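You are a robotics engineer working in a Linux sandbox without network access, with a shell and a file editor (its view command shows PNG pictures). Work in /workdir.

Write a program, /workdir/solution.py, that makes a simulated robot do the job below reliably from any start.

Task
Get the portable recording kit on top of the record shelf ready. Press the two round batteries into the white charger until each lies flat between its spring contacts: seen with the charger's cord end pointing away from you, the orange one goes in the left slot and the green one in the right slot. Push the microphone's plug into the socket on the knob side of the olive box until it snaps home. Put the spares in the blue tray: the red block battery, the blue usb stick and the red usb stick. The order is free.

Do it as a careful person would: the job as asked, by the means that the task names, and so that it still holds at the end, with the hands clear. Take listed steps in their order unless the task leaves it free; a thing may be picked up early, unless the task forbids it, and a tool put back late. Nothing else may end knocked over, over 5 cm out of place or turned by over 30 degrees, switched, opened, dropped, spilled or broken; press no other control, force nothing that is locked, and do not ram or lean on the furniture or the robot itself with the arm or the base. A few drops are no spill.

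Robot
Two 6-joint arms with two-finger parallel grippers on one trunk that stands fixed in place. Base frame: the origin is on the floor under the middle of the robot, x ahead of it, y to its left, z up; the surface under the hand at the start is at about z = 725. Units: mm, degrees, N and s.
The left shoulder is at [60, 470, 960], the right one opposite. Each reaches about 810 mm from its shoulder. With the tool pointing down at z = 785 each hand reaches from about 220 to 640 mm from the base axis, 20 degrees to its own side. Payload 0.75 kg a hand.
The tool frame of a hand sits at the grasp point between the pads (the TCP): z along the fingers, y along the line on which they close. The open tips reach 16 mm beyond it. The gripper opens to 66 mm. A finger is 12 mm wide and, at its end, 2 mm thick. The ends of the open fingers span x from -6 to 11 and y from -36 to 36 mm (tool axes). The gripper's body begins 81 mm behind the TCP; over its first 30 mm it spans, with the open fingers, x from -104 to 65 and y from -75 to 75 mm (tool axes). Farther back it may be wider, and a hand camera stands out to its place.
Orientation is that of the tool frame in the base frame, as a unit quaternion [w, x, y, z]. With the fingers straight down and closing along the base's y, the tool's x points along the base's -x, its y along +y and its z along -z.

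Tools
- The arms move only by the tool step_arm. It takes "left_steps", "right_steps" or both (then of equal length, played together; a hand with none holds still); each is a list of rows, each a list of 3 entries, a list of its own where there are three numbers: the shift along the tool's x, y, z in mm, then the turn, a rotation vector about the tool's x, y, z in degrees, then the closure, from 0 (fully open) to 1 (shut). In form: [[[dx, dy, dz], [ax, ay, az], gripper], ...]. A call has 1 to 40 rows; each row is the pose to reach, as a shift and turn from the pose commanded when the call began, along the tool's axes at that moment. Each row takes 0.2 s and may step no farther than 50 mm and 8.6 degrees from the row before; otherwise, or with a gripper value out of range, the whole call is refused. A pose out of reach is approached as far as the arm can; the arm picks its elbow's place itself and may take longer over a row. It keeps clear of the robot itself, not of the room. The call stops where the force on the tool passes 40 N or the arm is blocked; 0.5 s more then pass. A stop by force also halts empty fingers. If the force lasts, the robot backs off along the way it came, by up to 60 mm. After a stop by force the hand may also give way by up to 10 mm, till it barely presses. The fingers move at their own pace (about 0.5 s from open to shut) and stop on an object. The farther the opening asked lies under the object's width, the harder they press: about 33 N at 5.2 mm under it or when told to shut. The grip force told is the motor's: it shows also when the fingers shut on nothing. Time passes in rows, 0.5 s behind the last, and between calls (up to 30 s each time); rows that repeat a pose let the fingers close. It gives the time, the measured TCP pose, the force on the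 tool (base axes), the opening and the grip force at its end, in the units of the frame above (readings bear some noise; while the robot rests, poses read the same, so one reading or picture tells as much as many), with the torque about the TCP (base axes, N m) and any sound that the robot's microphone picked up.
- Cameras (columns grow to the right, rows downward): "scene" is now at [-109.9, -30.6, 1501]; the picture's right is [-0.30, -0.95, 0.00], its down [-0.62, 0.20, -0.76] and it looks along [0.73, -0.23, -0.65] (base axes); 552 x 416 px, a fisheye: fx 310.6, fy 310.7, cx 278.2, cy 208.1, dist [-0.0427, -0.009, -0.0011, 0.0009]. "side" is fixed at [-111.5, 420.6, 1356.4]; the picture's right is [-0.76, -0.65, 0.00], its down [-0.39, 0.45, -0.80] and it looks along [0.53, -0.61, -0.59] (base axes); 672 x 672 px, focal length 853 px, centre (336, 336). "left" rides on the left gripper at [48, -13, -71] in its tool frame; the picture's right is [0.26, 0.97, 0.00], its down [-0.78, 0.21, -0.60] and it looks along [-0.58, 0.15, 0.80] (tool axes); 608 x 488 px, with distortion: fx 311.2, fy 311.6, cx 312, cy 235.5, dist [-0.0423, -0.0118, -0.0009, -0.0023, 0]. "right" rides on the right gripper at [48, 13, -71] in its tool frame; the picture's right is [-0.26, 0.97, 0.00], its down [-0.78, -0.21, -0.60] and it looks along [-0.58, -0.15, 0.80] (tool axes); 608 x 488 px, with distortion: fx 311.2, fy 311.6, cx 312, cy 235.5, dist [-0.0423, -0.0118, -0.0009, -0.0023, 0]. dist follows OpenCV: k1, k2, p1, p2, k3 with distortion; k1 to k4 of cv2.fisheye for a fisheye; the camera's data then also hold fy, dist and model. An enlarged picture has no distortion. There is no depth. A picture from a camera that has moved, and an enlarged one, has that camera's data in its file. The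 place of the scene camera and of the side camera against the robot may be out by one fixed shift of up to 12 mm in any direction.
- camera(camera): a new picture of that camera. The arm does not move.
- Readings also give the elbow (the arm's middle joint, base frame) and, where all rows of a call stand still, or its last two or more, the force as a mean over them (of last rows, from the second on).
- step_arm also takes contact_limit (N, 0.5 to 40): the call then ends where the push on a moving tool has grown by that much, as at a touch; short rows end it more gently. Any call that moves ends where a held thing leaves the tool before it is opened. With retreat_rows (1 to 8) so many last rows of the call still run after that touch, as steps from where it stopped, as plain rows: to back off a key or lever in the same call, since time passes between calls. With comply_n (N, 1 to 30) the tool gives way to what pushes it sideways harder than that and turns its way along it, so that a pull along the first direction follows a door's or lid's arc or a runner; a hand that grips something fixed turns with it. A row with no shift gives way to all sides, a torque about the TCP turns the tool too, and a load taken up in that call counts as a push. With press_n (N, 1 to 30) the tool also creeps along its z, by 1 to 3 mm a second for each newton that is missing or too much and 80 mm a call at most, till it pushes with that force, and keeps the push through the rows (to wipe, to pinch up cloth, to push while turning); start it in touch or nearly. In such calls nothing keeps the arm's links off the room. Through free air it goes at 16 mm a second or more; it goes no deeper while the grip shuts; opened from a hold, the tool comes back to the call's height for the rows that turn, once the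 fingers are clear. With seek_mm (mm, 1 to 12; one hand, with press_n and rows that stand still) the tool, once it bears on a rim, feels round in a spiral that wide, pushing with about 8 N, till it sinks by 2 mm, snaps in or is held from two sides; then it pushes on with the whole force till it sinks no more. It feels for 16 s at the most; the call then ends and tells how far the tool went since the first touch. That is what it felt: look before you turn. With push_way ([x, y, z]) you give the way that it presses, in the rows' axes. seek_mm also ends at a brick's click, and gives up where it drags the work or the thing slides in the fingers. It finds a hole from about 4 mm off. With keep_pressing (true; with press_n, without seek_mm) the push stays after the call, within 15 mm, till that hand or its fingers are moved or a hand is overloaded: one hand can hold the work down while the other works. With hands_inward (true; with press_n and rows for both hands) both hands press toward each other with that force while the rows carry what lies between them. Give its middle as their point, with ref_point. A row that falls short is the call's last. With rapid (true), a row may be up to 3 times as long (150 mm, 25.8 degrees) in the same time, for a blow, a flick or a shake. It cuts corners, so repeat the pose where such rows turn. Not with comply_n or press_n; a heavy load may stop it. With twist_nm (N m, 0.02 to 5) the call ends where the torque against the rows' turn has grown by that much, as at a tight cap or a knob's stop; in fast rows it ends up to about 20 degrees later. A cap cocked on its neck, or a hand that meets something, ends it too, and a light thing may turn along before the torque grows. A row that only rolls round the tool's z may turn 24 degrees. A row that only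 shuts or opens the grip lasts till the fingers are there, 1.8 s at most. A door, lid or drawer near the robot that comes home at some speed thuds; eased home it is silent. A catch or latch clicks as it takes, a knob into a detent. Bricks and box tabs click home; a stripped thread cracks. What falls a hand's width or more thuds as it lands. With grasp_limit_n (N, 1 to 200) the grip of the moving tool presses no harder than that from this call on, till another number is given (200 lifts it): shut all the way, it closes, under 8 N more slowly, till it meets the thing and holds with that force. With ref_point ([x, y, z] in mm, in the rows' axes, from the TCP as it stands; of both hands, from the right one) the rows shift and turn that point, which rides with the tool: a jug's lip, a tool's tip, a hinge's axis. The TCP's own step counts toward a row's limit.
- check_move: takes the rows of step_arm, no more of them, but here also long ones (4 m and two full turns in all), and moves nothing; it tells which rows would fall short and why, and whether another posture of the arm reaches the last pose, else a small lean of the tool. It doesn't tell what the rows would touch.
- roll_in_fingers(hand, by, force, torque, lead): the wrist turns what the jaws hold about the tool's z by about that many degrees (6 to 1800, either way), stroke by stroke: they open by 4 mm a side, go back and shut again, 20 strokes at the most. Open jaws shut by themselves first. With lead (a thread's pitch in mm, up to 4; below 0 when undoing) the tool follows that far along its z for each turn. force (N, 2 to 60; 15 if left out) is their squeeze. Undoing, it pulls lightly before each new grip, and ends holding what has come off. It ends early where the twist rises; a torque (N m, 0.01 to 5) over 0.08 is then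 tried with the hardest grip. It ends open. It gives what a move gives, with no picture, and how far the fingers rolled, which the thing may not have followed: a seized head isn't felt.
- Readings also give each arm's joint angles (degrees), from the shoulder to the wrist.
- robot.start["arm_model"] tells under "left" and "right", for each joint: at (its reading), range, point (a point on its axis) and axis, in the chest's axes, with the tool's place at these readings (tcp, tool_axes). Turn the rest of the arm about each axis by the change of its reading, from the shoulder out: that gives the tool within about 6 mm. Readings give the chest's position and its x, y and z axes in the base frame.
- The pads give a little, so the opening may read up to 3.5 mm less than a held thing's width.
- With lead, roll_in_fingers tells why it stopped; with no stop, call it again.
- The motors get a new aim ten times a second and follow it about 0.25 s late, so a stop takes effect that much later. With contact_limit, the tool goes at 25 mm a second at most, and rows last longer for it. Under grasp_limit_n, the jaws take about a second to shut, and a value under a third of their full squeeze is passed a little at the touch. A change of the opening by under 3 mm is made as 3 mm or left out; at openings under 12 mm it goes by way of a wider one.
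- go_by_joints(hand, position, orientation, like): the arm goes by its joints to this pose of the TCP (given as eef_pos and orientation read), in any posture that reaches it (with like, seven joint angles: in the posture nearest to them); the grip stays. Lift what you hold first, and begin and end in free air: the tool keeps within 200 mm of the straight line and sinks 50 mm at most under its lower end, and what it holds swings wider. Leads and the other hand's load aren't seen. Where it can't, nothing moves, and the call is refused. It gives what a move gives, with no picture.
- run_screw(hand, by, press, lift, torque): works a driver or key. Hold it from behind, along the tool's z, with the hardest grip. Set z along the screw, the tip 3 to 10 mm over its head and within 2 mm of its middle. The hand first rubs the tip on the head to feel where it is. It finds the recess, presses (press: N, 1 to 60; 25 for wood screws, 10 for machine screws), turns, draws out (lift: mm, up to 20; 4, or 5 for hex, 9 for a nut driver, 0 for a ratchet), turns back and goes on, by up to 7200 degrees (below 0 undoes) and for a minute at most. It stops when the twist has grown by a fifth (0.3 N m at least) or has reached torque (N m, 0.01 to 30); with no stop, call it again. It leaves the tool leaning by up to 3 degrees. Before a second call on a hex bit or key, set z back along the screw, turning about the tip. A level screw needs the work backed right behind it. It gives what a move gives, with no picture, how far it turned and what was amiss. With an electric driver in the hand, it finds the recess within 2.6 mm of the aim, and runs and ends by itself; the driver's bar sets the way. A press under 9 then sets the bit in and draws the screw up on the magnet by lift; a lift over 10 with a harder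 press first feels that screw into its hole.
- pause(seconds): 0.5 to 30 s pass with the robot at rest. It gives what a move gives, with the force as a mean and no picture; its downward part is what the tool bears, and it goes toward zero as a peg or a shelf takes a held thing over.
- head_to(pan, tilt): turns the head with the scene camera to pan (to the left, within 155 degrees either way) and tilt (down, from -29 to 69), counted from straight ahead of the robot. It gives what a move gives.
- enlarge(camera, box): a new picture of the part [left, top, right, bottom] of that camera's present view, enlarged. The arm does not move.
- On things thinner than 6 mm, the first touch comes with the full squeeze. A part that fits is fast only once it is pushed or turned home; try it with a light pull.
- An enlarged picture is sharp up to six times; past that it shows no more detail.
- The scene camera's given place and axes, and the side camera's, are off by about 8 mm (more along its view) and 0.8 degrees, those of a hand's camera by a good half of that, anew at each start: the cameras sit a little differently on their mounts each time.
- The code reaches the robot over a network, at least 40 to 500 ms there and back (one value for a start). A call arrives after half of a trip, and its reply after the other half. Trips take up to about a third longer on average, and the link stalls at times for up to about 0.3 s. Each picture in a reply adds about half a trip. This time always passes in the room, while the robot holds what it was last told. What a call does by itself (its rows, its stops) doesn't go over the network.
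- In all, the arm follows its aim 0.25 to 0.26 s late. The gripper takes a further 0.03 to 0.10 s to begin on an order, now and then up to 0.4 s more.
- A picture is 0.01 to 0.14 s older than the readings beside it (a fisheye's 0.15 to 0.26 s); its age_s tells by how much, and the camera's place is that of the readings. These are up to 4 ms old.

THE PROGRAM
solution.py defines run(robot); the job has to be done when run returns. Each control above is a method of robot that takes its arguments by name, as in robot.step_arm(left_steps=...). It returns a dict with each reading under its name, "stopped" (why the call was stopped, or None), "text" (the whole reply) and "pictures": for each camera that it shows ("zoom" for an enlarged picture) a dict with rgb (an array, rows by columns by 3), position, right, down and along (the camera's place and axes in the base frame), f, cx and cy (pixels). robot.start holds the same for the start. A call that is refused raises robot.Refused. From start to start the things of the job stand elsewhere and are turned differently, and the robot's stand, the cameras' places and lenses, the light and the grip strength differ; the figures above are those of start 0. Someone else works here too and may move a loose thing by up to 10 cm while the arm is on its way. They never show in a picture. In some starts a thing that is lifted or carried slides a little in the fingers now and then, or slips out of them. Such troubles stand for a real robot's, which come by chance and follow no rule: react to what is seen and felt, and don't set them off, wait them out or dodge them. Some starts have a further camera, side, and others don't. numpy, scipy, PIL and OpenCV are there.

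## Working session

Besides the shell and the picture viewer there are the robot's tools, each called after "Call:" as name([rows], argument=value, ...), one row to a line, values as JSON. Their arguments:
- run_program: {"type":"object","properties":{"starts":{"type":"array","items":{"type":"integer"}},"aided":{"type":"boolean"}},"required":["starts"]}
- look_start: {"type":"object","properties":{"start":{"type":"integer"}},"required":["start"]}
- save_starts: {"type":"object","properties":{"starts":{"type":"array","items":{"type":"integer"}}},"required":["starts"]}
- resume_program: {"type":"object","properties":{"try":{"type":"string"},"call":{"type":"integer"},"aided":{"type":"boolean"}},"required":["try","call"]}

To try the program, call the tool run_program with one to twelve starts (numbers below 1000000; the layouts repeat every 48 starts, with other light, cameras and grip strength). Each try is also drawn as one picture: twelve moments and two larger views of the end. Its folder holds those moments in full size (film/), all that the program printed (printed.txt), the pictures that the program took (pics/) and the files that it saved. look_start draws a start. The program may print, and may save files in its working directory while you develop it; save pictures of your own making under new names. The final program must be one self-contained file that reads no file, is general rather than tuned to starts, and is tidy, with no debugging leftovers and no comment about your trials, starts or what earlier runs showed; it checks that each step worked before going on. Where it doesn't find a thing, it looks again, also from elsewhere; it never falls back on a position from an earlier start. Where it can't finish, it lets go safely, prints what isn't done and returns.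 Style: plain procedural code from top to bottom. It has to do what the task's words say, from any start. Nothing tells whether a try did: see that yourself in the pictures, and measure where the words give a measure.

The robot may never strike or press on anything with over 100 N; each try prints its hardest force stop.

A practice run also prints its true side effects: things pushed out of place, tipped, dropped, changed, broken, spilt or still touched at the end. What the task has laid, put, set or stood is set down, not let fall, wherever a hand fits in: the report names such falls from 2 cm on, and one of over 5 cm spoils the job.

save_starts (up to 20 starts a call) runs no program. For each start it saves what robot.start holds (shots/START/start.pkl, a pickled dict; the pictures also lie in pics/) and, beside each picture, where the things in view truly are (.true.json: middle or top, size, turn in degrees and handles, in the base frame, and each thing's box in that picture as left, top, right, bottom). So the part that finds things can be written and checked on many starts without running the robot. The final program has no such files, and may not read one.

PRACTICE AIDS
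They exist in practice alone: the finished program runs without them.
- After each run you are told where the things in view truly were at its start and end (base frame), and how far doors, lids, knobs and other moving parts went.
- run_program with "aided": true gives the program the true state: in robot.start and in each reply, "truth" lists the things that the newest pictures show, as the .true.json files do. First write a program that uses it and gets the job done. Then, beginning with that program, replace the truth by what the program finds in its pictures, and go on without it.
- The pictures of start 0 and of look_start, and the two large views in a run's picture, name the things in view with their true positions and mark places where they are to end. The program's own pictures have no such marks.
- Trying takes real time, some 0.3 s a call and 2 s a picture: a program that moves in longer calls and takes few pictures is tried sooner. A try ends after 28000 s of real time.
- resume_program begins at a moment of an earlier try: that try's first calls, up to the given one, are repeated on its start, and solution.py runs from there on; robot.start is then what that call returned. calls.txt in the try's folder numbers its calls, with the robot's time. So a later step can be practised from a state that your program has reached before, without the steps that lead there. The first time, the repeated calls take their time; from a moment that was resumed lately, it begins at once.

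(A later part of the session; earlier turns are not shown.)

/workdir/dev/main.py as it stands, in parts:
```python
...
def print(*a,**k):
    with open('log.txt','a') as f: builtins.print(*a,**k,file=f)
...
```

Call:
run_program(starts=[42,43,44,45,46,47])

```text
start 42: the program ran to its end; ended at 521 s after 255 calls; force stops 1, the hardest at 40 N; side effects: none; picture: runs/066_start42/film.png
truly, at the start (base frame, mm): rechargeable battery middle [284.0, -104.0, 732.0], turned -141.0 degrees; first charger slot top [449.0, -7.0, 743.0], turned 90.0 degrees; rechargeable battery middle [293.0, -50.0, 732.0], turned -36.0 degrees; second charger slot top [411.0, -7.0, 743.0], turned 90.0 degrees; usb stick middle [351.0, 190.0, 729.0], turned 90.0 degrees; blue battery tray middle [540.0, 222.0, 732.0], turned 124.0 degrees; usb stick middle [571.0, 120.0, 729.0], turned 90.0 degrees; block battery middle [306.0, 143.0, 749.0], turned 163.0 degrees; microphone plug middle [358.0, -150.0, 731.0], turned 90.0 degrees; interface input socket middle [457.0, -114.0, 748.0], turned -90.0 degrees; interface gain knob middle [449.0, -150.0, 748.0], turned to 135.0 degrees (shut 0.0, open 270.0); interface volume knob middle [449.0, -230.0, 753.0], turned to 135.0 degrees (shut 0.0, open 270.0); microphone cord middle [419.0, -272.0, 742.0]; olive audio interface middle [520.0, -180.0, 751.0], turned -90.0 degrees; battery charger middle [430.0, 0.0, 739.0], turned 180.0 degrees; charger mains cord middle [542.0, -65.0, 729.0]
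truly, at the end (base frame, mm): rechargeable battery middle [448.0, -11.0, 750.0], turned -89.0 degrees; first charger slot top [447.0, -10.0, 743.0], turned 90.0 degrees; rechargeable battery middle [411.0, -11.0, 750.0], turned -90.0 degrees; second charger slot top [410.0, -10.0, 743.0], turned 90.0 degrees; usb stick middle [523.0, 250.0, 733.0], turned 124.0 degrees; blue battery tray middle [543.0, 220.0, 732.0], turned 124.0 degrees; usb stick middle [564.0, 189.0, 733.0], turned 124.0 degrees; block battery middle [547.0, 224.0, 753.0], turned 124.0 degrees; microphone plug middle [438.0, -112.0, 748.0], turned -87.0 degrees; interface input socket middle [458.0, -111.0, 748.0], turned -87.0 degrees; microphone cord middle [401.0, -278.0, 740.0]; headphones middle [450.0, 460.0, 762.0], turned 90.0 degrees; interface volume knob middle [455.0, -228.0, 752.0], turned to 135.0 degrees (shut 0.0, open 270.0); microphone middle [521.0, -415.0, 744.0], turned 87.0 degrees; interface gain knob middle [451.0, -148.0, 748.0], turned to 135.0 degrees (shut 0.0, open 270.0); olive audio interface middle [524.0, -174.0, 751.0], turned -87.0 degrees
truly, parts that move: interface gain knob turns from 0 (shut) to 270 (open) degrees: 135 at the start, 135 to 135 on the way, 135 at the end; interface volume knob turns from 0 (shut) to 270 (open) degrees: 135 at the start, 135 to 135 on the way, 135 at the end
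calibration: 57 pairs of views, 3 from arm to arm, agree within 0.23 mm
calibration: 193 pairs of views, 83 from arm to arm, agree within 0.21 mm
calibration: 191 pairs of views, 81 from arm to arm, agree within 0.20 mm
The recording kit is ready.

start 43: the program ran to its end; ended at 562 s after 263 calls; force stops 1, the hardest at 40 N; side effects: none; picture: runs/066_start43/film.png
truly, at the start (base frame, mm): rechargeable battery middle [364.0, -143.0, 732.0], turned 102.0 degrees; first charger slot top [449.0, -107.0, 743.0], turned 90.0 degrees; rechargeable battery middle [387.0, -5.0, 732.0], turned 173.0 degrees; second charger slot top [411.0, -107.0, 743.0], turned 90.0 degrees; usb stick middle [351.0, 90.0, 729.0], turned 90.0 degrees; blue battery tray middle [459.0, 70.0, 732.0], turned 1.0 degrees; usb stick middle [571.0, 20.0, 729.0], turned 90.0 degrees; block battery middle [298.0, 5.0, 749.0], turned -49.0 degrees; microphone plug middle [358.0, -250.0, 731.0], turned 90.0 degrees; interface input socket middle [457.0, -214.0, 748.0], turned -90.0 degrees; interface gain knob middle [449.0, -250.0, 748.0], turned to 135.0 degrees (shut 0.0, open 270.0); interface volume knob middle [449.0, -330.0, 753.0], turned to 135.0 degrees (shut 0.0, open 270.0); olive audio interface middle [520.0, -280.0, 751.0], turned -90.0 degrees; microphone cord middle [419.0, -372.0, 742.0]; battery charger middle [430.0, -100.0, 739.0], turned 180.0 degrees; charger mains cord middle [542.0, -165.0, 729.0]
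truly, at the end (base frame, mm): rechargeable battery middle [450.0, -112.0, 750.0], turned 90.0 degrees; first charger slot top [449.0, -112.0, 743.0], turned 90.0 degrees; rechargeable battery middle [412.0, -112.0, 750.0], turned 90.0 degrees; second charger slot top [411.0, -112.0, 743.0], turned 90.0 degrees; usb stick middle [427.0, 66.0, 733.0], turned 1.0 degrees; blue battery tray middle [462.0, 68.0, 732.0], turned 1.0 degrees; usb stick middle [492.0, 69.0, 733.0], turned 2.0 degrees; block battery middle [465.0, 74.0, 753.0], turned -73.0 degrees; microphone plug middle [438.0, -213.0, 748.0], turned -87.0 degrees; interface input socket middle [458.0, -212.0, 748.0], turned -87.0 degrees; microphone cord middle [402.0, -379.0, 740.0]; headphones middle [450.0, 360.0, 762.0], turned 90.0 degrees; interface volume knob middle [456.0, -328.0, 752.0], turned to 135.0 degrees (shut 0.0, open 270.0); interface gain knob middle [451.0, -248.0, 748.0], turned to 135.0 degrees (shut 0.0, open 270.0); olive audio interface middle [524.0, -274.0, 751.0], turned -87.0 degrees; microphone middle [521.0, -515.0, 744.0], turned 87.0 degrees
truly, parts that move: interface gain knob turns from 0 (shut) to 270 (open) degrees: 135 at the start, 135 to 135 on the way, 135 at the end; interface volume knob turns from 0 (shut) to 270 (open) degrees: 135 at the start, 135 to 135 on the way, 135 at the end
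calibration: 56 pairs of views, 2 from arm to arm, agree within 0.26 mm
calibration: 182 pairs of views, 72 from arm to arm, agree within 0.21 mm
calibration: 177 pairs of views, 67 from arm to arm, agree within 0.21 mm
the orange battery has been moved
The recording kit is ready.

start 44: the program ran to its end; ended at 540 s after 268 calls; force stops 1, the hardest at 40 N; side effects: none; picture: runs/066_start44/film.png
truly, at the start (base frame, mm): rechargeable battery middle [347.0, -50.0, 732.0], turned -76.0 degrees; first charger slot top [449.0, -57.0, 743.0], turned 90.0 degrees; rechargeable battery middle [420.0, 61.0, 732.0], turned -51.0 degrees; second charger slot top [411.0, -57.0, 743.0], turned 90.0 degrees; usb stick middle [351.0, 140.0, 729.0], turned 90.0 degrees; blue battery tray middle [461.0, 183.0, 732.0], turned -136.0 degrees; usb stick middle [571.0, 70.0, 729.0], turned 90.0 degrees; block battery middle [271.0, -48.0, 749.0], turned -180.0 degrees; microphone plug middle [358.0, -200.0, 731.0], turned 90.0 degrees; interface input socket middle [457.0, -164.0, 748.0], turned -90.0 degrees; interface gain knob middle [449.0, -200.0, 748.0], turned to 135.0 degrees (shut 0.0, open 270.0); battery charger middle [430.0, -50.0, 739.0], turned 180.0 degrees; interface volume knob middle [449.0, -280.0, 753.0], turned to 135.0 degrees (shut 0.0, open 270.0); olive audio interface middle [520.0, -230.0, 751.0], turned -90.0 degrees; microphone cord middle [419.0, -322.0, 742.0]; charger mains cord middle [542.0, -115.0, 729.0]
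truly, at the end (base frame, mm): rechargeable battery middle [448.0, -62.0, 750.0], turned 89.0 degrees; first charger slot top [449.0, -62.0, 743.0], turned 90.0 degrees; rechargeable battery middle [412.0, -63.0, 750.0], turned -91.0 degrees; second charger slot top [411.0, -62.0, 743.0], turned 90.0 degrees; usb stick middle [488.0, 207.0, 733.0], turned -136.0 degrees; blue battery tray middle [463.0, 182.0, 732.0], turned -136.0 degrees; usb stick middle [436.0, 156.0, 733.0], turned 28.0 degrees; block battery middle [475.0, 169.0, 753.0], turned 44.0 degrees; microphone plug middle [437.0, -163.0, 748.0], turned -88.0 degrees; interface input socket middle [456.0, -162.0, 748.0], turned -88.0 degrees; microphone cord middle [400.0, -329.0, 740.0]; headphones middle [450.0, 410.0, 762.0], turned 90.0 degrees; interface volume knob middle [452.0, -279.0, 752.0], turned to 135.0 degrees (shut 0.0, open 270.0); interface gain knob middle [449.0, -199.0, 748.0], turned to 135.0 degrees (shut 0.0, open 270.0); microphone middle [521.0, -465.0, 744.0], turned 87.0 degrees; olive audio interface middle [522.0, -226.0, 751.0], turned -88.0 degrees
truly, parts that move: interface gain knob turns from 0 (shut) to 270 (open) degrees: 135 at the start, 135 to 135 on the way, 135 at the end; interface volume knob turns from 0 (shut) to 270 (open) degrees: 135 at the start, 135 to 135 on the way, 135 at the end
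calibration: 57 pairs of views, 3 from arm to arm, agree within 0.20 mm
calibration: 195 pairs of views, 85 from arm to arm, agree within 0.19 mm
calibration: 194 pairs of views, 84 from arm to arm, agree within 0.17 mm
The recording kit is ready.

start 45: the program ran to its end; ended at 572 s after 272 calls; force stops 1, the hardest at 40 N; side effects: none; picture: runs/066_start45/film.png
truly, at the start (base frame, mm): rechargeable battery middle [333.0, -145.0, 732.0], turned -41.0 degrees; first charger slot top [499.0, -57.0, 743.0], turned 90.0 degrees; rechargeable battery middle [409.0, 3.0, 732.0], turned -76.0 degrees; second charger slot top [461.0, -57.0, 743.0], turned 90.0 degrees; usb stick middle [401.0, 140.0, 729.0], turned 90.0 degrees; blue battery tray middle [442.0, 214.0, 732.0], turned 179.0 degrees; usb stick middle [621.0, 70.0, 729.0], turned 90.0 degrees; block battery middle [382.0, 59.0, 749.0], turned 36.0 degrees; microphone plug middle [408.0, -200.0, 731.0], turned 90.0 degrees; interface input socket middle [507.0, -164.0, 748.0], turned -90.0 degrees; battery charger middle [480.0, -50.0, 739.0], turned -180.0 degrees; interface gain knob middle [499.0, -200.0, 748.0], turned to 135.0 degrees (shut 0.0, open 270.0); headphones middle [500.0, 410.0, 762.0], turned 90.0 degrees; interface volume knob middle [499.0, -280.0, 753.0], turned to 135.0 degrees (shut 0.0, open 270.0); microphone cord middle [469.0, -322.0, 742.0]; olive audio interface middle [570.0, -230.0, 751.0], turned -90.0 degrees
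truly, at the end (base frame, mm): rechargeable battery middle [497.0, -59.0, 750.0], turned 91.0 degrees; first charger slot top [498.0, -60.0, 743.0], turned 91.0 degrees; rechargeable battery middle [462.0, -61.0, 750.0], turned 90.0 degrees; second charger slot top [461.0, -61.0, 743.0], turned 91.0 degrees; usb stick middle [480.0, 214.0, 733.0], turned -1.0 degrees; blue battery tray middle [443.0, 214.0, 732.0], turned 178.0 degrees; usb stick middle [413.0, 215.0, 733.0], turned 179.0 degrees; block battery middle [448.0, 203.0, 753.0], turned -107.0 degrees; microphone plug middle [487.0, -163.0, 748.0], turned -86.0 degrees; interface input socket middle [507.0, -162.0, 748.0], turned -86.0 degrees; microphone cord middle [452.0, -329.0, 740.0]; headphones middle [500.0, 410.0, 762.0], turned 90.0 degrees; interface volume knob middle [506.0, -278.0, 752.0], turned to 135.0 degrees (shut 0.0, open 270.0); interface gain knob middle [501.0, -198.0, 748.0], turned to 135.0 degrees (shut 0.0, open 270.0); microphone middle [571.0, -465.0, 744.0], turned 87.0 degrees; olive audio interface middle [574.0, -223.0, 751.0], turned -86.0 degrees
truly, parts that move: interface gain knob turns from 0 (shut) to 270 (open) degrees: 135 at the start, 135 to 135 on the way, 135 at the end; interface volume knob turns from 0 (shut) to 270 (open) degrees: 135 at the start, 135 to 135 on the way, 135 at the end
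calibration: 55 pairs of views, 1 from arm to arm, agree within 0.21 mm
calibration: 176 pairs of views, 66 from arm to arm, agree within 0.19 mm
calibration: 174 pairs of views, 64 from arm to arm, agree within 0.18 mm
the orange battery has been moved
the orange battery has been moved
The recording kit is ready.

start 46: the program ran to its end; ended at 645 s after 276 calls; force stops 1, the hardest at 40 N; side effects: none; picture: runs/066_start46/film.png
truly, at the start (base frame, mm): rechargeable battery middle [293.0, -207.0, 732.0], turned -143.0 degrees; first charger slot top [449.0, -107.0, 743.0], turned 90.0 degrees; rechargeable battery middle [263.0, -117.0, 732.0], turned 79.0 degrees; second charger slot top [411.0, -107.0, 743.0], turned 90.0 degrees; usb stick middle [351.0, 90.0, 729.0], turned 90.0 degrees; blue battery tray middle [538.0, 125.0, 732.0], turned -3.0 degrees; usb stick middle [571.0, 20.0, 729.0], turned 90.0 degrees; block battery middle [315.0, -26.0, 749.0], turned 99.0 degrees; microphone plug middle [358.0, -250.0, 731.0], turned 90.0 degrees; interface input socket middle [457.0, -214.0, 748.0], turned -90.0 degrees; interface volume knob middle [449.0, -330.0, 753.0], turned to 135.0 degrees (shut 0.0, open 270.0); interface gain knob middle [449.0, -250.0, 748.0], turned to 135.0 degrees (shut 0.0, open 270.0); microphone cord middle [419.0, -372.0, 742.0]; olive audio interface middle [520.0, -280.0, 751.0], turned -90.0 degrees; battery charger middle [430.0, -100.0, 739.0], turned 180.0 degrees; charger mains cord middle [542.0, -165.0, 729.0]
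truly, at the end (base frame, mm): rechargeable battery middle [450.0, -111.0, 750.0], turned 89.0 degrees; first charger slot top [449.0, -112.0, 743.0], turned 89.0 degrees; rechargeable battery middle [412.0, -112.0, 750.0], turned -90.0 degrees; second charger slot top [411.0, -112.0, 743.0], turned 89.0 degrees; usb stick middle [548.0, 120.0, 733.0], turned -3.0 degrees; blue battery tray middle [541.0, 123.0, 732.0], turned -3.0 degrees; usb stick middle [510.0, 122.0, 733.0], turned -1.0 degrees; block battery middle [578.0, 132.0, 753.0], turned 89.0 degrees; microphone plug middle [439.0, -213.0, 748.0], turned -86.0 degrees; interface input socket middle [459.0, -212.0, 748.0], turned -86.0 degrees; microphone cord middle [402.0, -379.0, 740.0]; headphones middle [450.0, 360.0, 762.0], turned 90.0 degrees; interface volume knob middle [458.0, -328.0, 752.0], turned to 135.0 degrees (shut 0.0, open 270.0); interface gain knob middle [453.0, -249.0, 748.0], turned to 135.0 degrees (shut 0.0, open 270.0); olive audio interface middle [526.0, -274.0, 751.0], turned -86.0 degrees; microphone middle [521.0, -515.0, 744.0], turned 87.0 degrees
truly, parts that move: interface volume knob turns from 0 (shut) to 270 (open) degrees: 135 at the start, 135 to 135 on the way, 135 at the end; interface gain knob turns from 0 (shut) to 270 (open) degrees: 135 at the start, 135 to 135 on the way, 135 at the end
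calibration: 57 pairs of views, 3 from arm to arm, agree within 0.21 mm
calibration: 193 pairs of views, 83 from arm to arm, agree within 0.20 mm
calibration: 193 pairs of views, 83 from arm to arm, agree within 0.19 mm
The recording kit is ready.

start 47: the program ran to its end; ended at 559 s after 257 calls; force stops 1, the hardest at 40 N; side effects: none; picture: runs/066_start47/film.png
truly, at the start (base frame, mm): rechargeable battery middle [326.0, 31.0, 732.0], turned 115.0 degrees; first charger slot top [449.0, -7.0, 743.0], turned 90.0 degrees; rechargeable battery middle [336.0, -63.0, 732.0], turned 150.0 degrees; second charger slot top [411.0, -7.0, 743.0], turned 90.0 degrees; usb stick middle [351.0, 190.0, 729.0], turned 90.0 degrees; blue battery tray middle [452.0, 223.0, 732.0], turned -89.0 degrees; usb stick middle [571.0, 120.0, 729.0], turned 90.0 degrees; block battery middle [292.0, 208.0, 749.0], turned 131.0 degrees; microphone plug middle [358.0, -150.0, 731.0], turned 90.0 degrees; interface input socket middle [457.0, -114.0, 748.0], turned -90.0 degrees; battery charger middle [430.0, 0.0, 739.0], turned 180.0 degrees; interface gain knob middle [449.0, -150.0, 748.0], turned to 135.0 degrees (shut 0.0, open 270.0); interface volume knob middle [449.0, -230.0, 753.0], turned to 135.0 degrees (shut 0.0, open 270.0); microphone cord middle [419.0, -272.0, 742.0]; olive audio interface middle [520.0, -180.0, 751.0], turned -90.0 degrees; charger mains cord middle [542.0, -65.0, 729.0]
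truly, at the end (base frame, mm): rechargeable battery middle [450.0, -14.0, 750.0], turned 91.0 degrees; first charger slot top [449.0, -13.0, 743.0], turned 90.0 degrees; rechargeable battery middle [412.0, -14.0, 750.0], turned 91.0 degrees; second charger slot top [412.0, -13.0, 743.0], turned 90.0 degrees; usb stick middle [457.0, 255.0, 733.0], turned 91.0 degrees; blue battery tray middle [458.0, 218.0, 732.0], turned -90.0 degrees; usb stick middle [457.0, 184.0, 733.0], turned 91.0 degrees; block battery middle [469.0, 219.0, 753.0], turned 135.0 degrees; microphone plug middle [437.0, -114.0, 748.0], turned -86.0 degrees; interface input socket middle [457.0, -112.0, 748.0], turned -86.0 degrees; microphone cord middle [401.0, -279.0, 740.0]; headphones middle [450.0, 460.0, 762.0], turned 90.0 degrees; interface volume knob middle [456.0, -229.0, 752.0], turned to 135.0 degrees (shut 0.0, open 270.0); microphone middle [521.0, -415.0, 744.0], turned 87.0 degrees; interface gain knob middle [451.0, -149.0, 748.0], turned to 135.0 degrees (shut 0.0, open 270.0); olive audio interface middle [524.0, -174.0, 751.0], turned -86.0 degrees
truly, parts that move: interface gain knob turns from 0 (shut) to 270 (open) degrees: 135 at the start, 135 to 135 on the way, 135 at the end; interface volume knob turns from 0 (shut) to 270 (open) degrees: 135 at the start, 135 to 135 on the way, 135 at the end
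calibration: 57 pairs of views, 3 from arm to arm, agree within 0.27 mm
calibration: 191 pairs of views, 81 from arm to arm, agree within 0.26 mm
calibration: 188 pairs of views, 78 from arm to arm, agree within 0.25 mm
The recording kit is ready.
```

Call:
run_program(starts=[500,1013,27777,654321])

```text
start 500: the program ran to its end; ended at 523 s after 265 calls; force stops 1, the hardest at 40 N; side effects: none; picture: runs/067_start500/film.png
truly, at the start (base frame, mm): rechargeable battery middle [282.0, -110.0, 732.0], turned -132.0 degrees; first charger slot top [449.0, -57.0, 743.0], turned 90.0 degrees; rechargeable battery middle [349.0, 7.0, 732.0], turned 117.0 degrees; second charger slot top [411.0, -57.0, 743.0], turned 90.0 degrees; usb stick middle [351.0, 140.0, 729.0], turned 90.0 degrees; blue battery tray middle [490.0, 164.0, 732.0], turned 146.0 degrees; usb stick middle [571.0, 70.0, 729.0], turned 90.0 degrees; block battery middle [412.0, 56.0, 749.0], turned 158.0 degrees; microphone plug middle [358.0, -200.0, 731.0], turned 90.0 degrees; interface input socket middle [457.0, -164.0, 748.0], turned -90.0 degrees; battery charger middle [430.0, -50.0, 739.0], turned 180.0 degrees; interface gain knob middle [449.0, -200.0, 748.0], turned to 135.0 degrees (shut 0.0, open 270.0); headphones middle [450.0, 410.0, 762.0], turned 90.0 degrees; interface volume knob middle [449.0, -280.0, 753.0], turned to 135.0 degrees (shut 0.0, open 270.0); charger mains plug middle [594.0, -50.0, 736.0], turned 90.0 degrees; microphone cord middle [419.0, -322.0, 742.0]
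truly, at the end (base frame, mm): rechargeable battery middle [444.0, -60.0, 750.0], turned 91.0 degrees; first charger slot top [445.0, -60.0, 743.0], turned 91.0 degrees; rechargeable battery middle [409.0, -61.0, 750.0], turned -89.0 degrees; second charger slot top [407.0, -61.0, 743.0], turned 91.0 degrees; usb stick middle [522.0, 143.0, 733.0], turned 147.0 degrees; blue battery tray middle [491.0, 163.0, 732.0], turned 146.0 degrees; usb stick middle [461.0, 183.0, 733.0], turned 145.0 degrees; block battery middle [498.0, 173.0, 753.0], turned -168.0 degrees; microphone plug middle [439.0, -161.0, 748.0], turned -87.0 degrees; interface input socket middle [459.0, -160.0, 748.0], turned -87.0 degrees; microphone cord middle [401.0, -328.0, 740.0]; headphones middle [450.0, 410.0, 762.0], turned 90.0 degrees; interface volume knob middle [456.0, -276.0, 752.0], turned to 135.0 degrees (shut 0.0, open 270.0); interface gain knob middle [452.0, -196.0, 748.0], turned to 135.0 degrees (shut 0.0, open 270.0); microphone middle [521.0, -465.0, 744.0], turned 87.0 degrees; olive audio interface middle [525.0, -223.0, 751.0], turned -87.0 degrees
truly, parts that move: interface gain knob turns from 0 (shut) to 270 (open) degrees: 135 at the start, 135 to 135 on the way, 135 at the end; interface volume knob turns from 0 (shut) to 270 (open) degrees: 135 at the start, 135 to 135 on the way, 135 at the end
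calibration: 55 pairs of views, 1 from arm to arm, agree within 0.25 mm
calibration: 182 pairs of views, 72 from arm to arm, agree within 0.23 mm
calibration: 175 pairs of views, 65 from arm to arm, agree within 0.21 mm
The recording kit is ready.

start 1013: the program ran to its end; ended at 558 s after 265 calls; force stops 1, the hardest at 40 N; side effects: none; picture: runs/067_start1013/film.png
truly, at the start (base frame, mm): rechargeable battery middle [343.0, -133.0, 732.0], turned 93.0 degrees; first charger slot top [449.0, -107.0, 743.0], turned 90.0 degrees; rechargeable battery middle [290.0, -16.0, 732.0], turned -9.0 degrees; second charger slot top [411.0, -107.0, 743.0], turned 90.0 degrees; usb stick middle [351.0, 90.0, 729.0], turned 90.0 degrees; blue battery tray middle [501.0, 123.0, 732.0], turned 177.0 degrees; usb stick middle [571.0, 20.0, 729.0], turned 90.0 degrees; block battery middle [328.0, 33.0, 749.0], turned -12.0 degrees; microphone plug middle [358.0, -250.0, 731.0], turned 90.0 degrees; interface input socket middle [457.0, -214.0, 748.0], turned -90.0 degrees; interface gain knob middle [449.0, -250.0, 748.0], turned to 135.0 degrees (shut 0.0, open 270.0); battery charger middle [430.0, -100.0, 739.0], turned 180.0 degrees; interface volume knob middle [449.0, -330.0, 753.0], turned to 135.0 degrees (shut 0.0, open 270.0); olive audio interface middle [520.0, -280.0, 751.0], turned -90.0 degrees; microphone cord middle [419.0, -372.0, 742.0]; charger mains cord middle [542.0, -165.0, 729.0]
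truly, at the end (base frame, mm): rechargeable battery middle [448.0, -109.0, 750.0], turned -90.0 degrees; first charger slot top [449.0, -108.0, 743.0], turned 90.0 degrees; rechargeable battery middle [411.0, -108.0, 750.0], turned -89.0 degrees; second charger slot top [411.0, -108.0, 743.0], turned 90.0 degrees; usb stick middle [534.0, 118.0, 733.0], turned 176.0 degrees; blue battery tray middle [505.0, 120.0, 732.0], turned 176.0 degrees; usb stick middle [468.0, 124.0, 733.0], turned -3.0 degrees; block battery middle [500.0, 132.0, 753.0], turned -109.0 degrees; microphone plug middle [439.0, -208.0, 748.0], turned -87.0 degrees; interface input socket middle [459.0, -207.0, 748.0], turned -87.0 degrees; microphone cord middle [402.0, -376.0, 740.0]; headphones middle [450.0, 360.0, 762.0], turned 90.0 degrees; interface volume knob middle [457.0, -324.0, 752.0], turned to 135.0 degrees (shut 0.0, open 270.0); interface gain knob middle [453.0, -244.0, 748.0], turned to 135.0 degrees (shut 0.0, open 270.0); olive audio interface middle [526.0, -270.0, 751.0], turned -87.0 degrees; microphone middle [521.0, -515.0, 744.0], turned 87.0 degrees
truly, parts that move: interface gain knob turns from 0 (shut) to 270 (open) degrees: 135 at the start, 135 to 135 on the way, 135 at the end; interface volume knob turns from 0 (shut) to 270 (open) degrees: 135 at the start, 135 to 135 on the way, 135 at the end
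calibration: 57 pairs of views, 3 from arm to arm, agree within 0.22 mm
calibration: 196 pairs of views, 86 from arm to arm, agree within 0.19 mm
calibration: 195 pairs of views, 85 from arm to arm, agree within 0.18 mm
The recording kit is ready.

start 27777: the program ran to its end; ended at 599 s after 291 calls; force stops 1, the hardest at 40 N; side effects: none; picture: runs/067_start27777/film.png
truly, at the start (base frame, mm): rechargeable battery middle [357.0, 7.0, 732.0], turned 116.0 degrees; first charger slot top [449.0, -57.0, 743.0], turned 90.0 degrees; rechargeable battery middle [350.0, -116.0, 732.0], turned 0.0 degrees; second charger slot top [411.0, -57.0, 743.0], turned 90.0 degrees; usb stick middle [351.0, 140.0, 729.0], turned 90.0 degrees; blue battery tray middle [465.0, 191.0, 732.0], turned 150.0 degrees; usb stick middle [571.0, 70.0, 729.0], turned 90.0 degrees; block battery middle [272.0, 91.0, 749.0], turned 80.0 degrees; microphone plug middle [358.0, -200.0, 731.0], turned 90.0 degrees; interface input socket middle [457.0, -164.0, 748.0], turned -90.0 degrees; interface gain knob middle [449.0, -200.0, 748.0], turned to 135.0 degrees (shut 0.0, open 270.0); interface volume knob middle [449.0, -280.0, 753.0], turned to 135.0 degrees (shut 0.0, open 270.0); olive audio interface middle [520.0, -230.0, 751.0], turned -90.0 degrees; microphone cord middle [419.0, -322.0, 742.0]; battery charger middle [430.0, -50.0, 739.0], turned -180.0 degrees; charger mains cord middle [542.0, -115.0, 729.0]
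truly, at the end (base frame, mm): rechargeable battery middle [448.0, -61.0, 750.0], turned -90.0 degrees; first charger slot top [448.0, -60.0, 743.0], turned 91.0 degrees; rechargeable battery middle [412.0, -60.0, 750.0], turned 90.0 degrees; second charger slot top [411.0, -60.0, 743.0], turned 91.0 degrees; usb stick middle [436.0, 210.0, 733.0], turned -30.0 degrees; blue battery tray middle [466.0, 191.0, 732.0], turned 150.0 degrees; usb stick middle [496.0, 173.0, 733.0], turned -30.0 degrees; block battery middle [472.0, 202.0, 753.0], turned 30.0 degrees; microphone plug middle [435.0, -163.0, 748.0], turned -88.0 degrees; interface input socket middle [455.0, -162.0, 748.0], turned -88.0 degrees; microphone cord middle [401.0, -328.0, 740.0]; headphones middle [450.0, 410.0, 762.0], turned 90.0 degrees; interface volume knob middle [451.0, -278.0, 752.0], turned to 135.0 degrees (shut 0.0, open 270.0); interface gain knob middle [448.0, -198.0, 748.0], turned to 135.0 degrees (shut 0.0, open 270.0); microphone middle [521.0, -465.0, 744.0], turned 87.0 degrees; olive audio interface middle [520.0, -225.0, 751.0], turned -88.0 degrees
truly, parts that move: interface gain knob turns from 0 (shut) to 270 (open) degrees: 135 at the start, 135 to 135 on the way, 135 at the end; interface volume knob turns from 0 (shut) to 270 (open) degrees: 135 at the start, 135 to 135 on the way, 135 at the end
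calibration: 57 pairs of views, 3 from arm to arm, agree within 0.22 mm
calibration: 195 pairs of views, 85 from arm to arm, agree within 0.20 mm
calibration: 193 pairs of views, 83 from arm to arm, agree within 0.19 mm
the fingers didn't close properly on the green battery
The recording kit is ready.

start 654321: the program ran to its end; ended at 597 s after 266 calls; force stops 1, the hardest at 40 N; side effects: none; picture: runs/067_start654321/film.png
truly, at the start (base frame, mm): rechargeable battery middle [357.0, 7.0, 732.0], turned 116.0 degrees; first charger slot top [449.0, -57.0, 743.0], turned 90.0 degrees; rechargeable battery middle [350.0, -116.0, 732.0], turned 0.0 degrees; second charger slot top [411.0, -57.0, 743.0], turned 90.0 degrees; usb stick middle [351.0, 140.0, 729.0], turned 90.0 degrees; blue battery tray middle [465.0, 191.0, 732.0], turned 150.0 degrees; usb stick middle [571.0, 70.0, 729.0], turned 90.0 degrees; block battery middle [272.0, 91.0, 749.0], turned 80.0 degrees; microphone plug middle [358.0, -200.0, 731.0], turned 90.0 degrees; interface input socket middle [457.0, -164.0, 748.0], turned -90.0 degrees; interface gain knob middle [449.0, -200.0, 748.0], turned to 135.0 degrees (shut 0.0, open 270.0); battery charger middle [430.0, -50.0, 739.0], turned 180.0 degrees; interface volume knob middle [449.0, -280.0, 753.0], turned to 135.0 degrees (shut 0.0, open 270.0); olive audio interface middle [520.0, -230.0, 751.0], turned -90.0 degrees; microphone cord middle [419.0, -322.0, 742.0]; charger mains cord middle [542.0, -115.0, 729.0]
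truly, at the end (base frame, mm): rechargeable battery middle [449.0, -60.0, 750.0], turned -90.0 degrees; first charger slot top [448.0, -61.0, 743.0], turned 90.0 degrees; rechargeable battery middle [412.0, -60.0, 750.0], turned 90.0 degrees; second charger slot top [411.0, -61.0, 743.0], turned 90.0 degrees; usb stick middle [435.0, 209.0, 733.0], turned 150.0 degrees; blue battery tray middle [467.0, 190.0, 732.0], turned 150.0 degrees; usb stick middle [498.0, 170.0, 733.0], turned 150.0 degrees; block battery middle [476.0, 203.0, 753.0], turned 152.0 degrees; microphone plug middle [438.0, -163.0, 748.0], turned -87.0 degrees; interface input socket middle [458.0, -162.0, 748.0], turned -87.0 degrees; microphone cord middle [402.0, -329.0, 740.0]; headphones middle [450.0, 410.0, 762.0], turned 90.0 degrees; interface volume knob middle [456.0, -278.0, 752.0], turned to 135.0 degrees (shut 0.0, open 270.0); interface gain knob middle [452.0, -198.0, 748.0], turned to 135.0 degrees (shut 0.0, open 270.0); microphone middle [521.0, -465.0, 744.0], turned 87.0 degrees; olive audio interface middle [525.0, -224.0, 751.0], turned -87.0 degrees
truly, parts that move: interface gain knob turns from 0 (shut) to 270 (open) degrees: 135 at the start, 135 to 135 on the way, 135 at the end; interface volume knob turns from 0 (shut) to 270 (open) degrees: 135 at the start, 135 to 135 on the way, 135 at the end
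calibration: 55 pairs of views, 1 from arm to arm, agree within 0.22 mm
calibration: 194 pairs of views, 84 from arm to arm, agree within 0.19 mm
calibration: 192 pairs of views, 82 from arm to arm, agree within 0.18 mm
The recording kit is ready.
```

View /workdir/runs/066_start46/film.png

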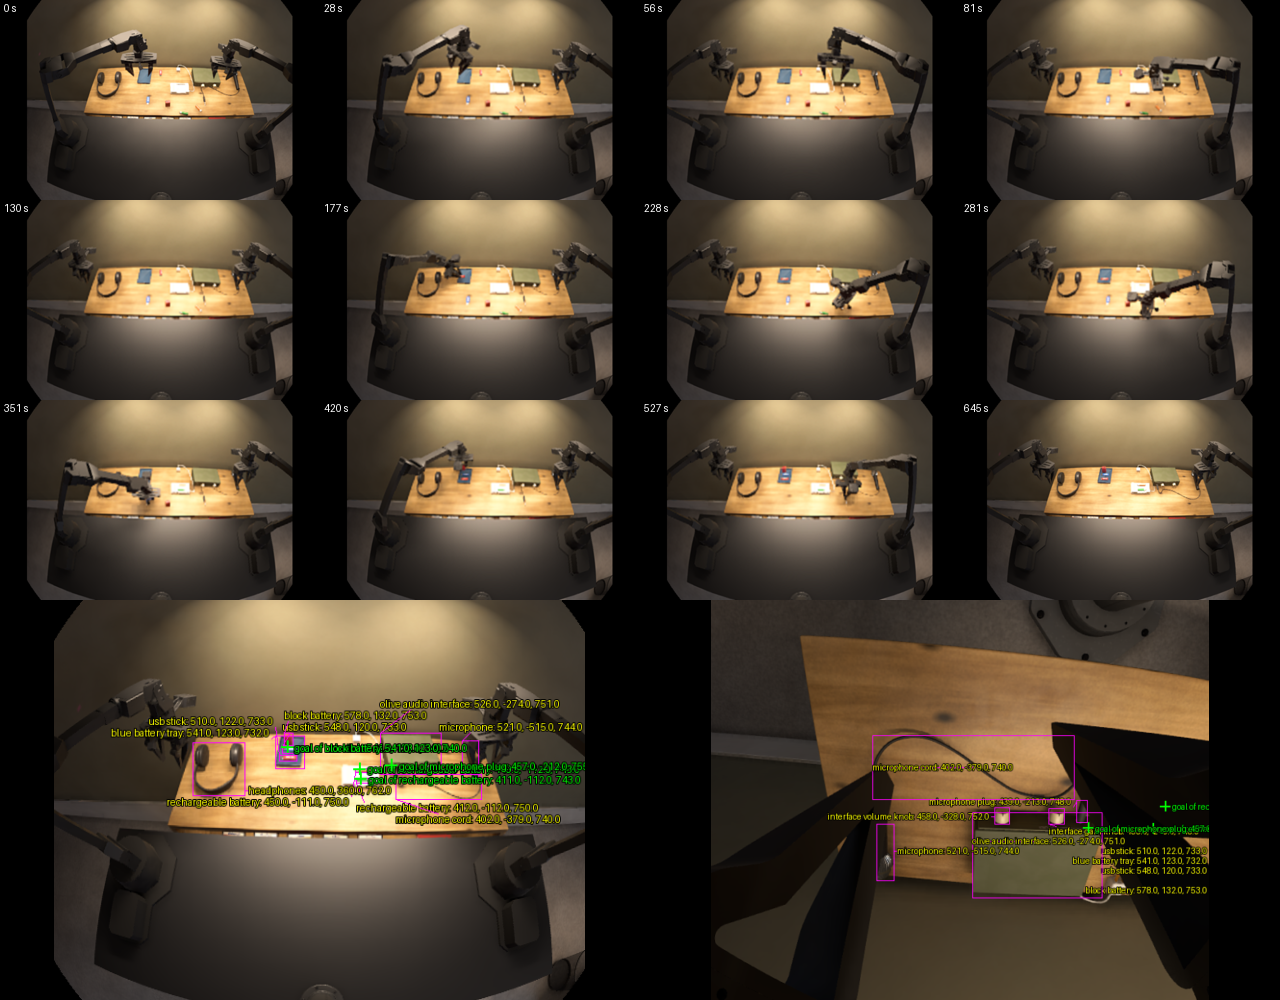

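```bash
cd /workdir && cmp solution.py final_v2.py 2>/dev/null && echo same_as_final_v2; ls -l solution.py; find . -name final_v2.py -exec md5sum {} \; ; md5sum solution.py; python3 -c "import ast;ast.parse(open('solution.py').read());print('parses')"; grep -nE "open\(|pickle|truth|\.json|imwrite|imread" solution.py | head; ls runs | tail -12
```

```text
same_as_final_v2
-rw-r--r-- 1 agent agent 89570 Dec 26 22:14 solution.py
989fa636ce3e227204e9d362dfceb9ed  ./final_v2.py
989fa636ce3e227204e9d362dfceb9ed  solution.py
parses
065_start153
065_start154
066_start42
066_start43
066_start44
066_start45
066_start46
066_start47
067_start1013
067_start27777
067_start500
067_start654321
```

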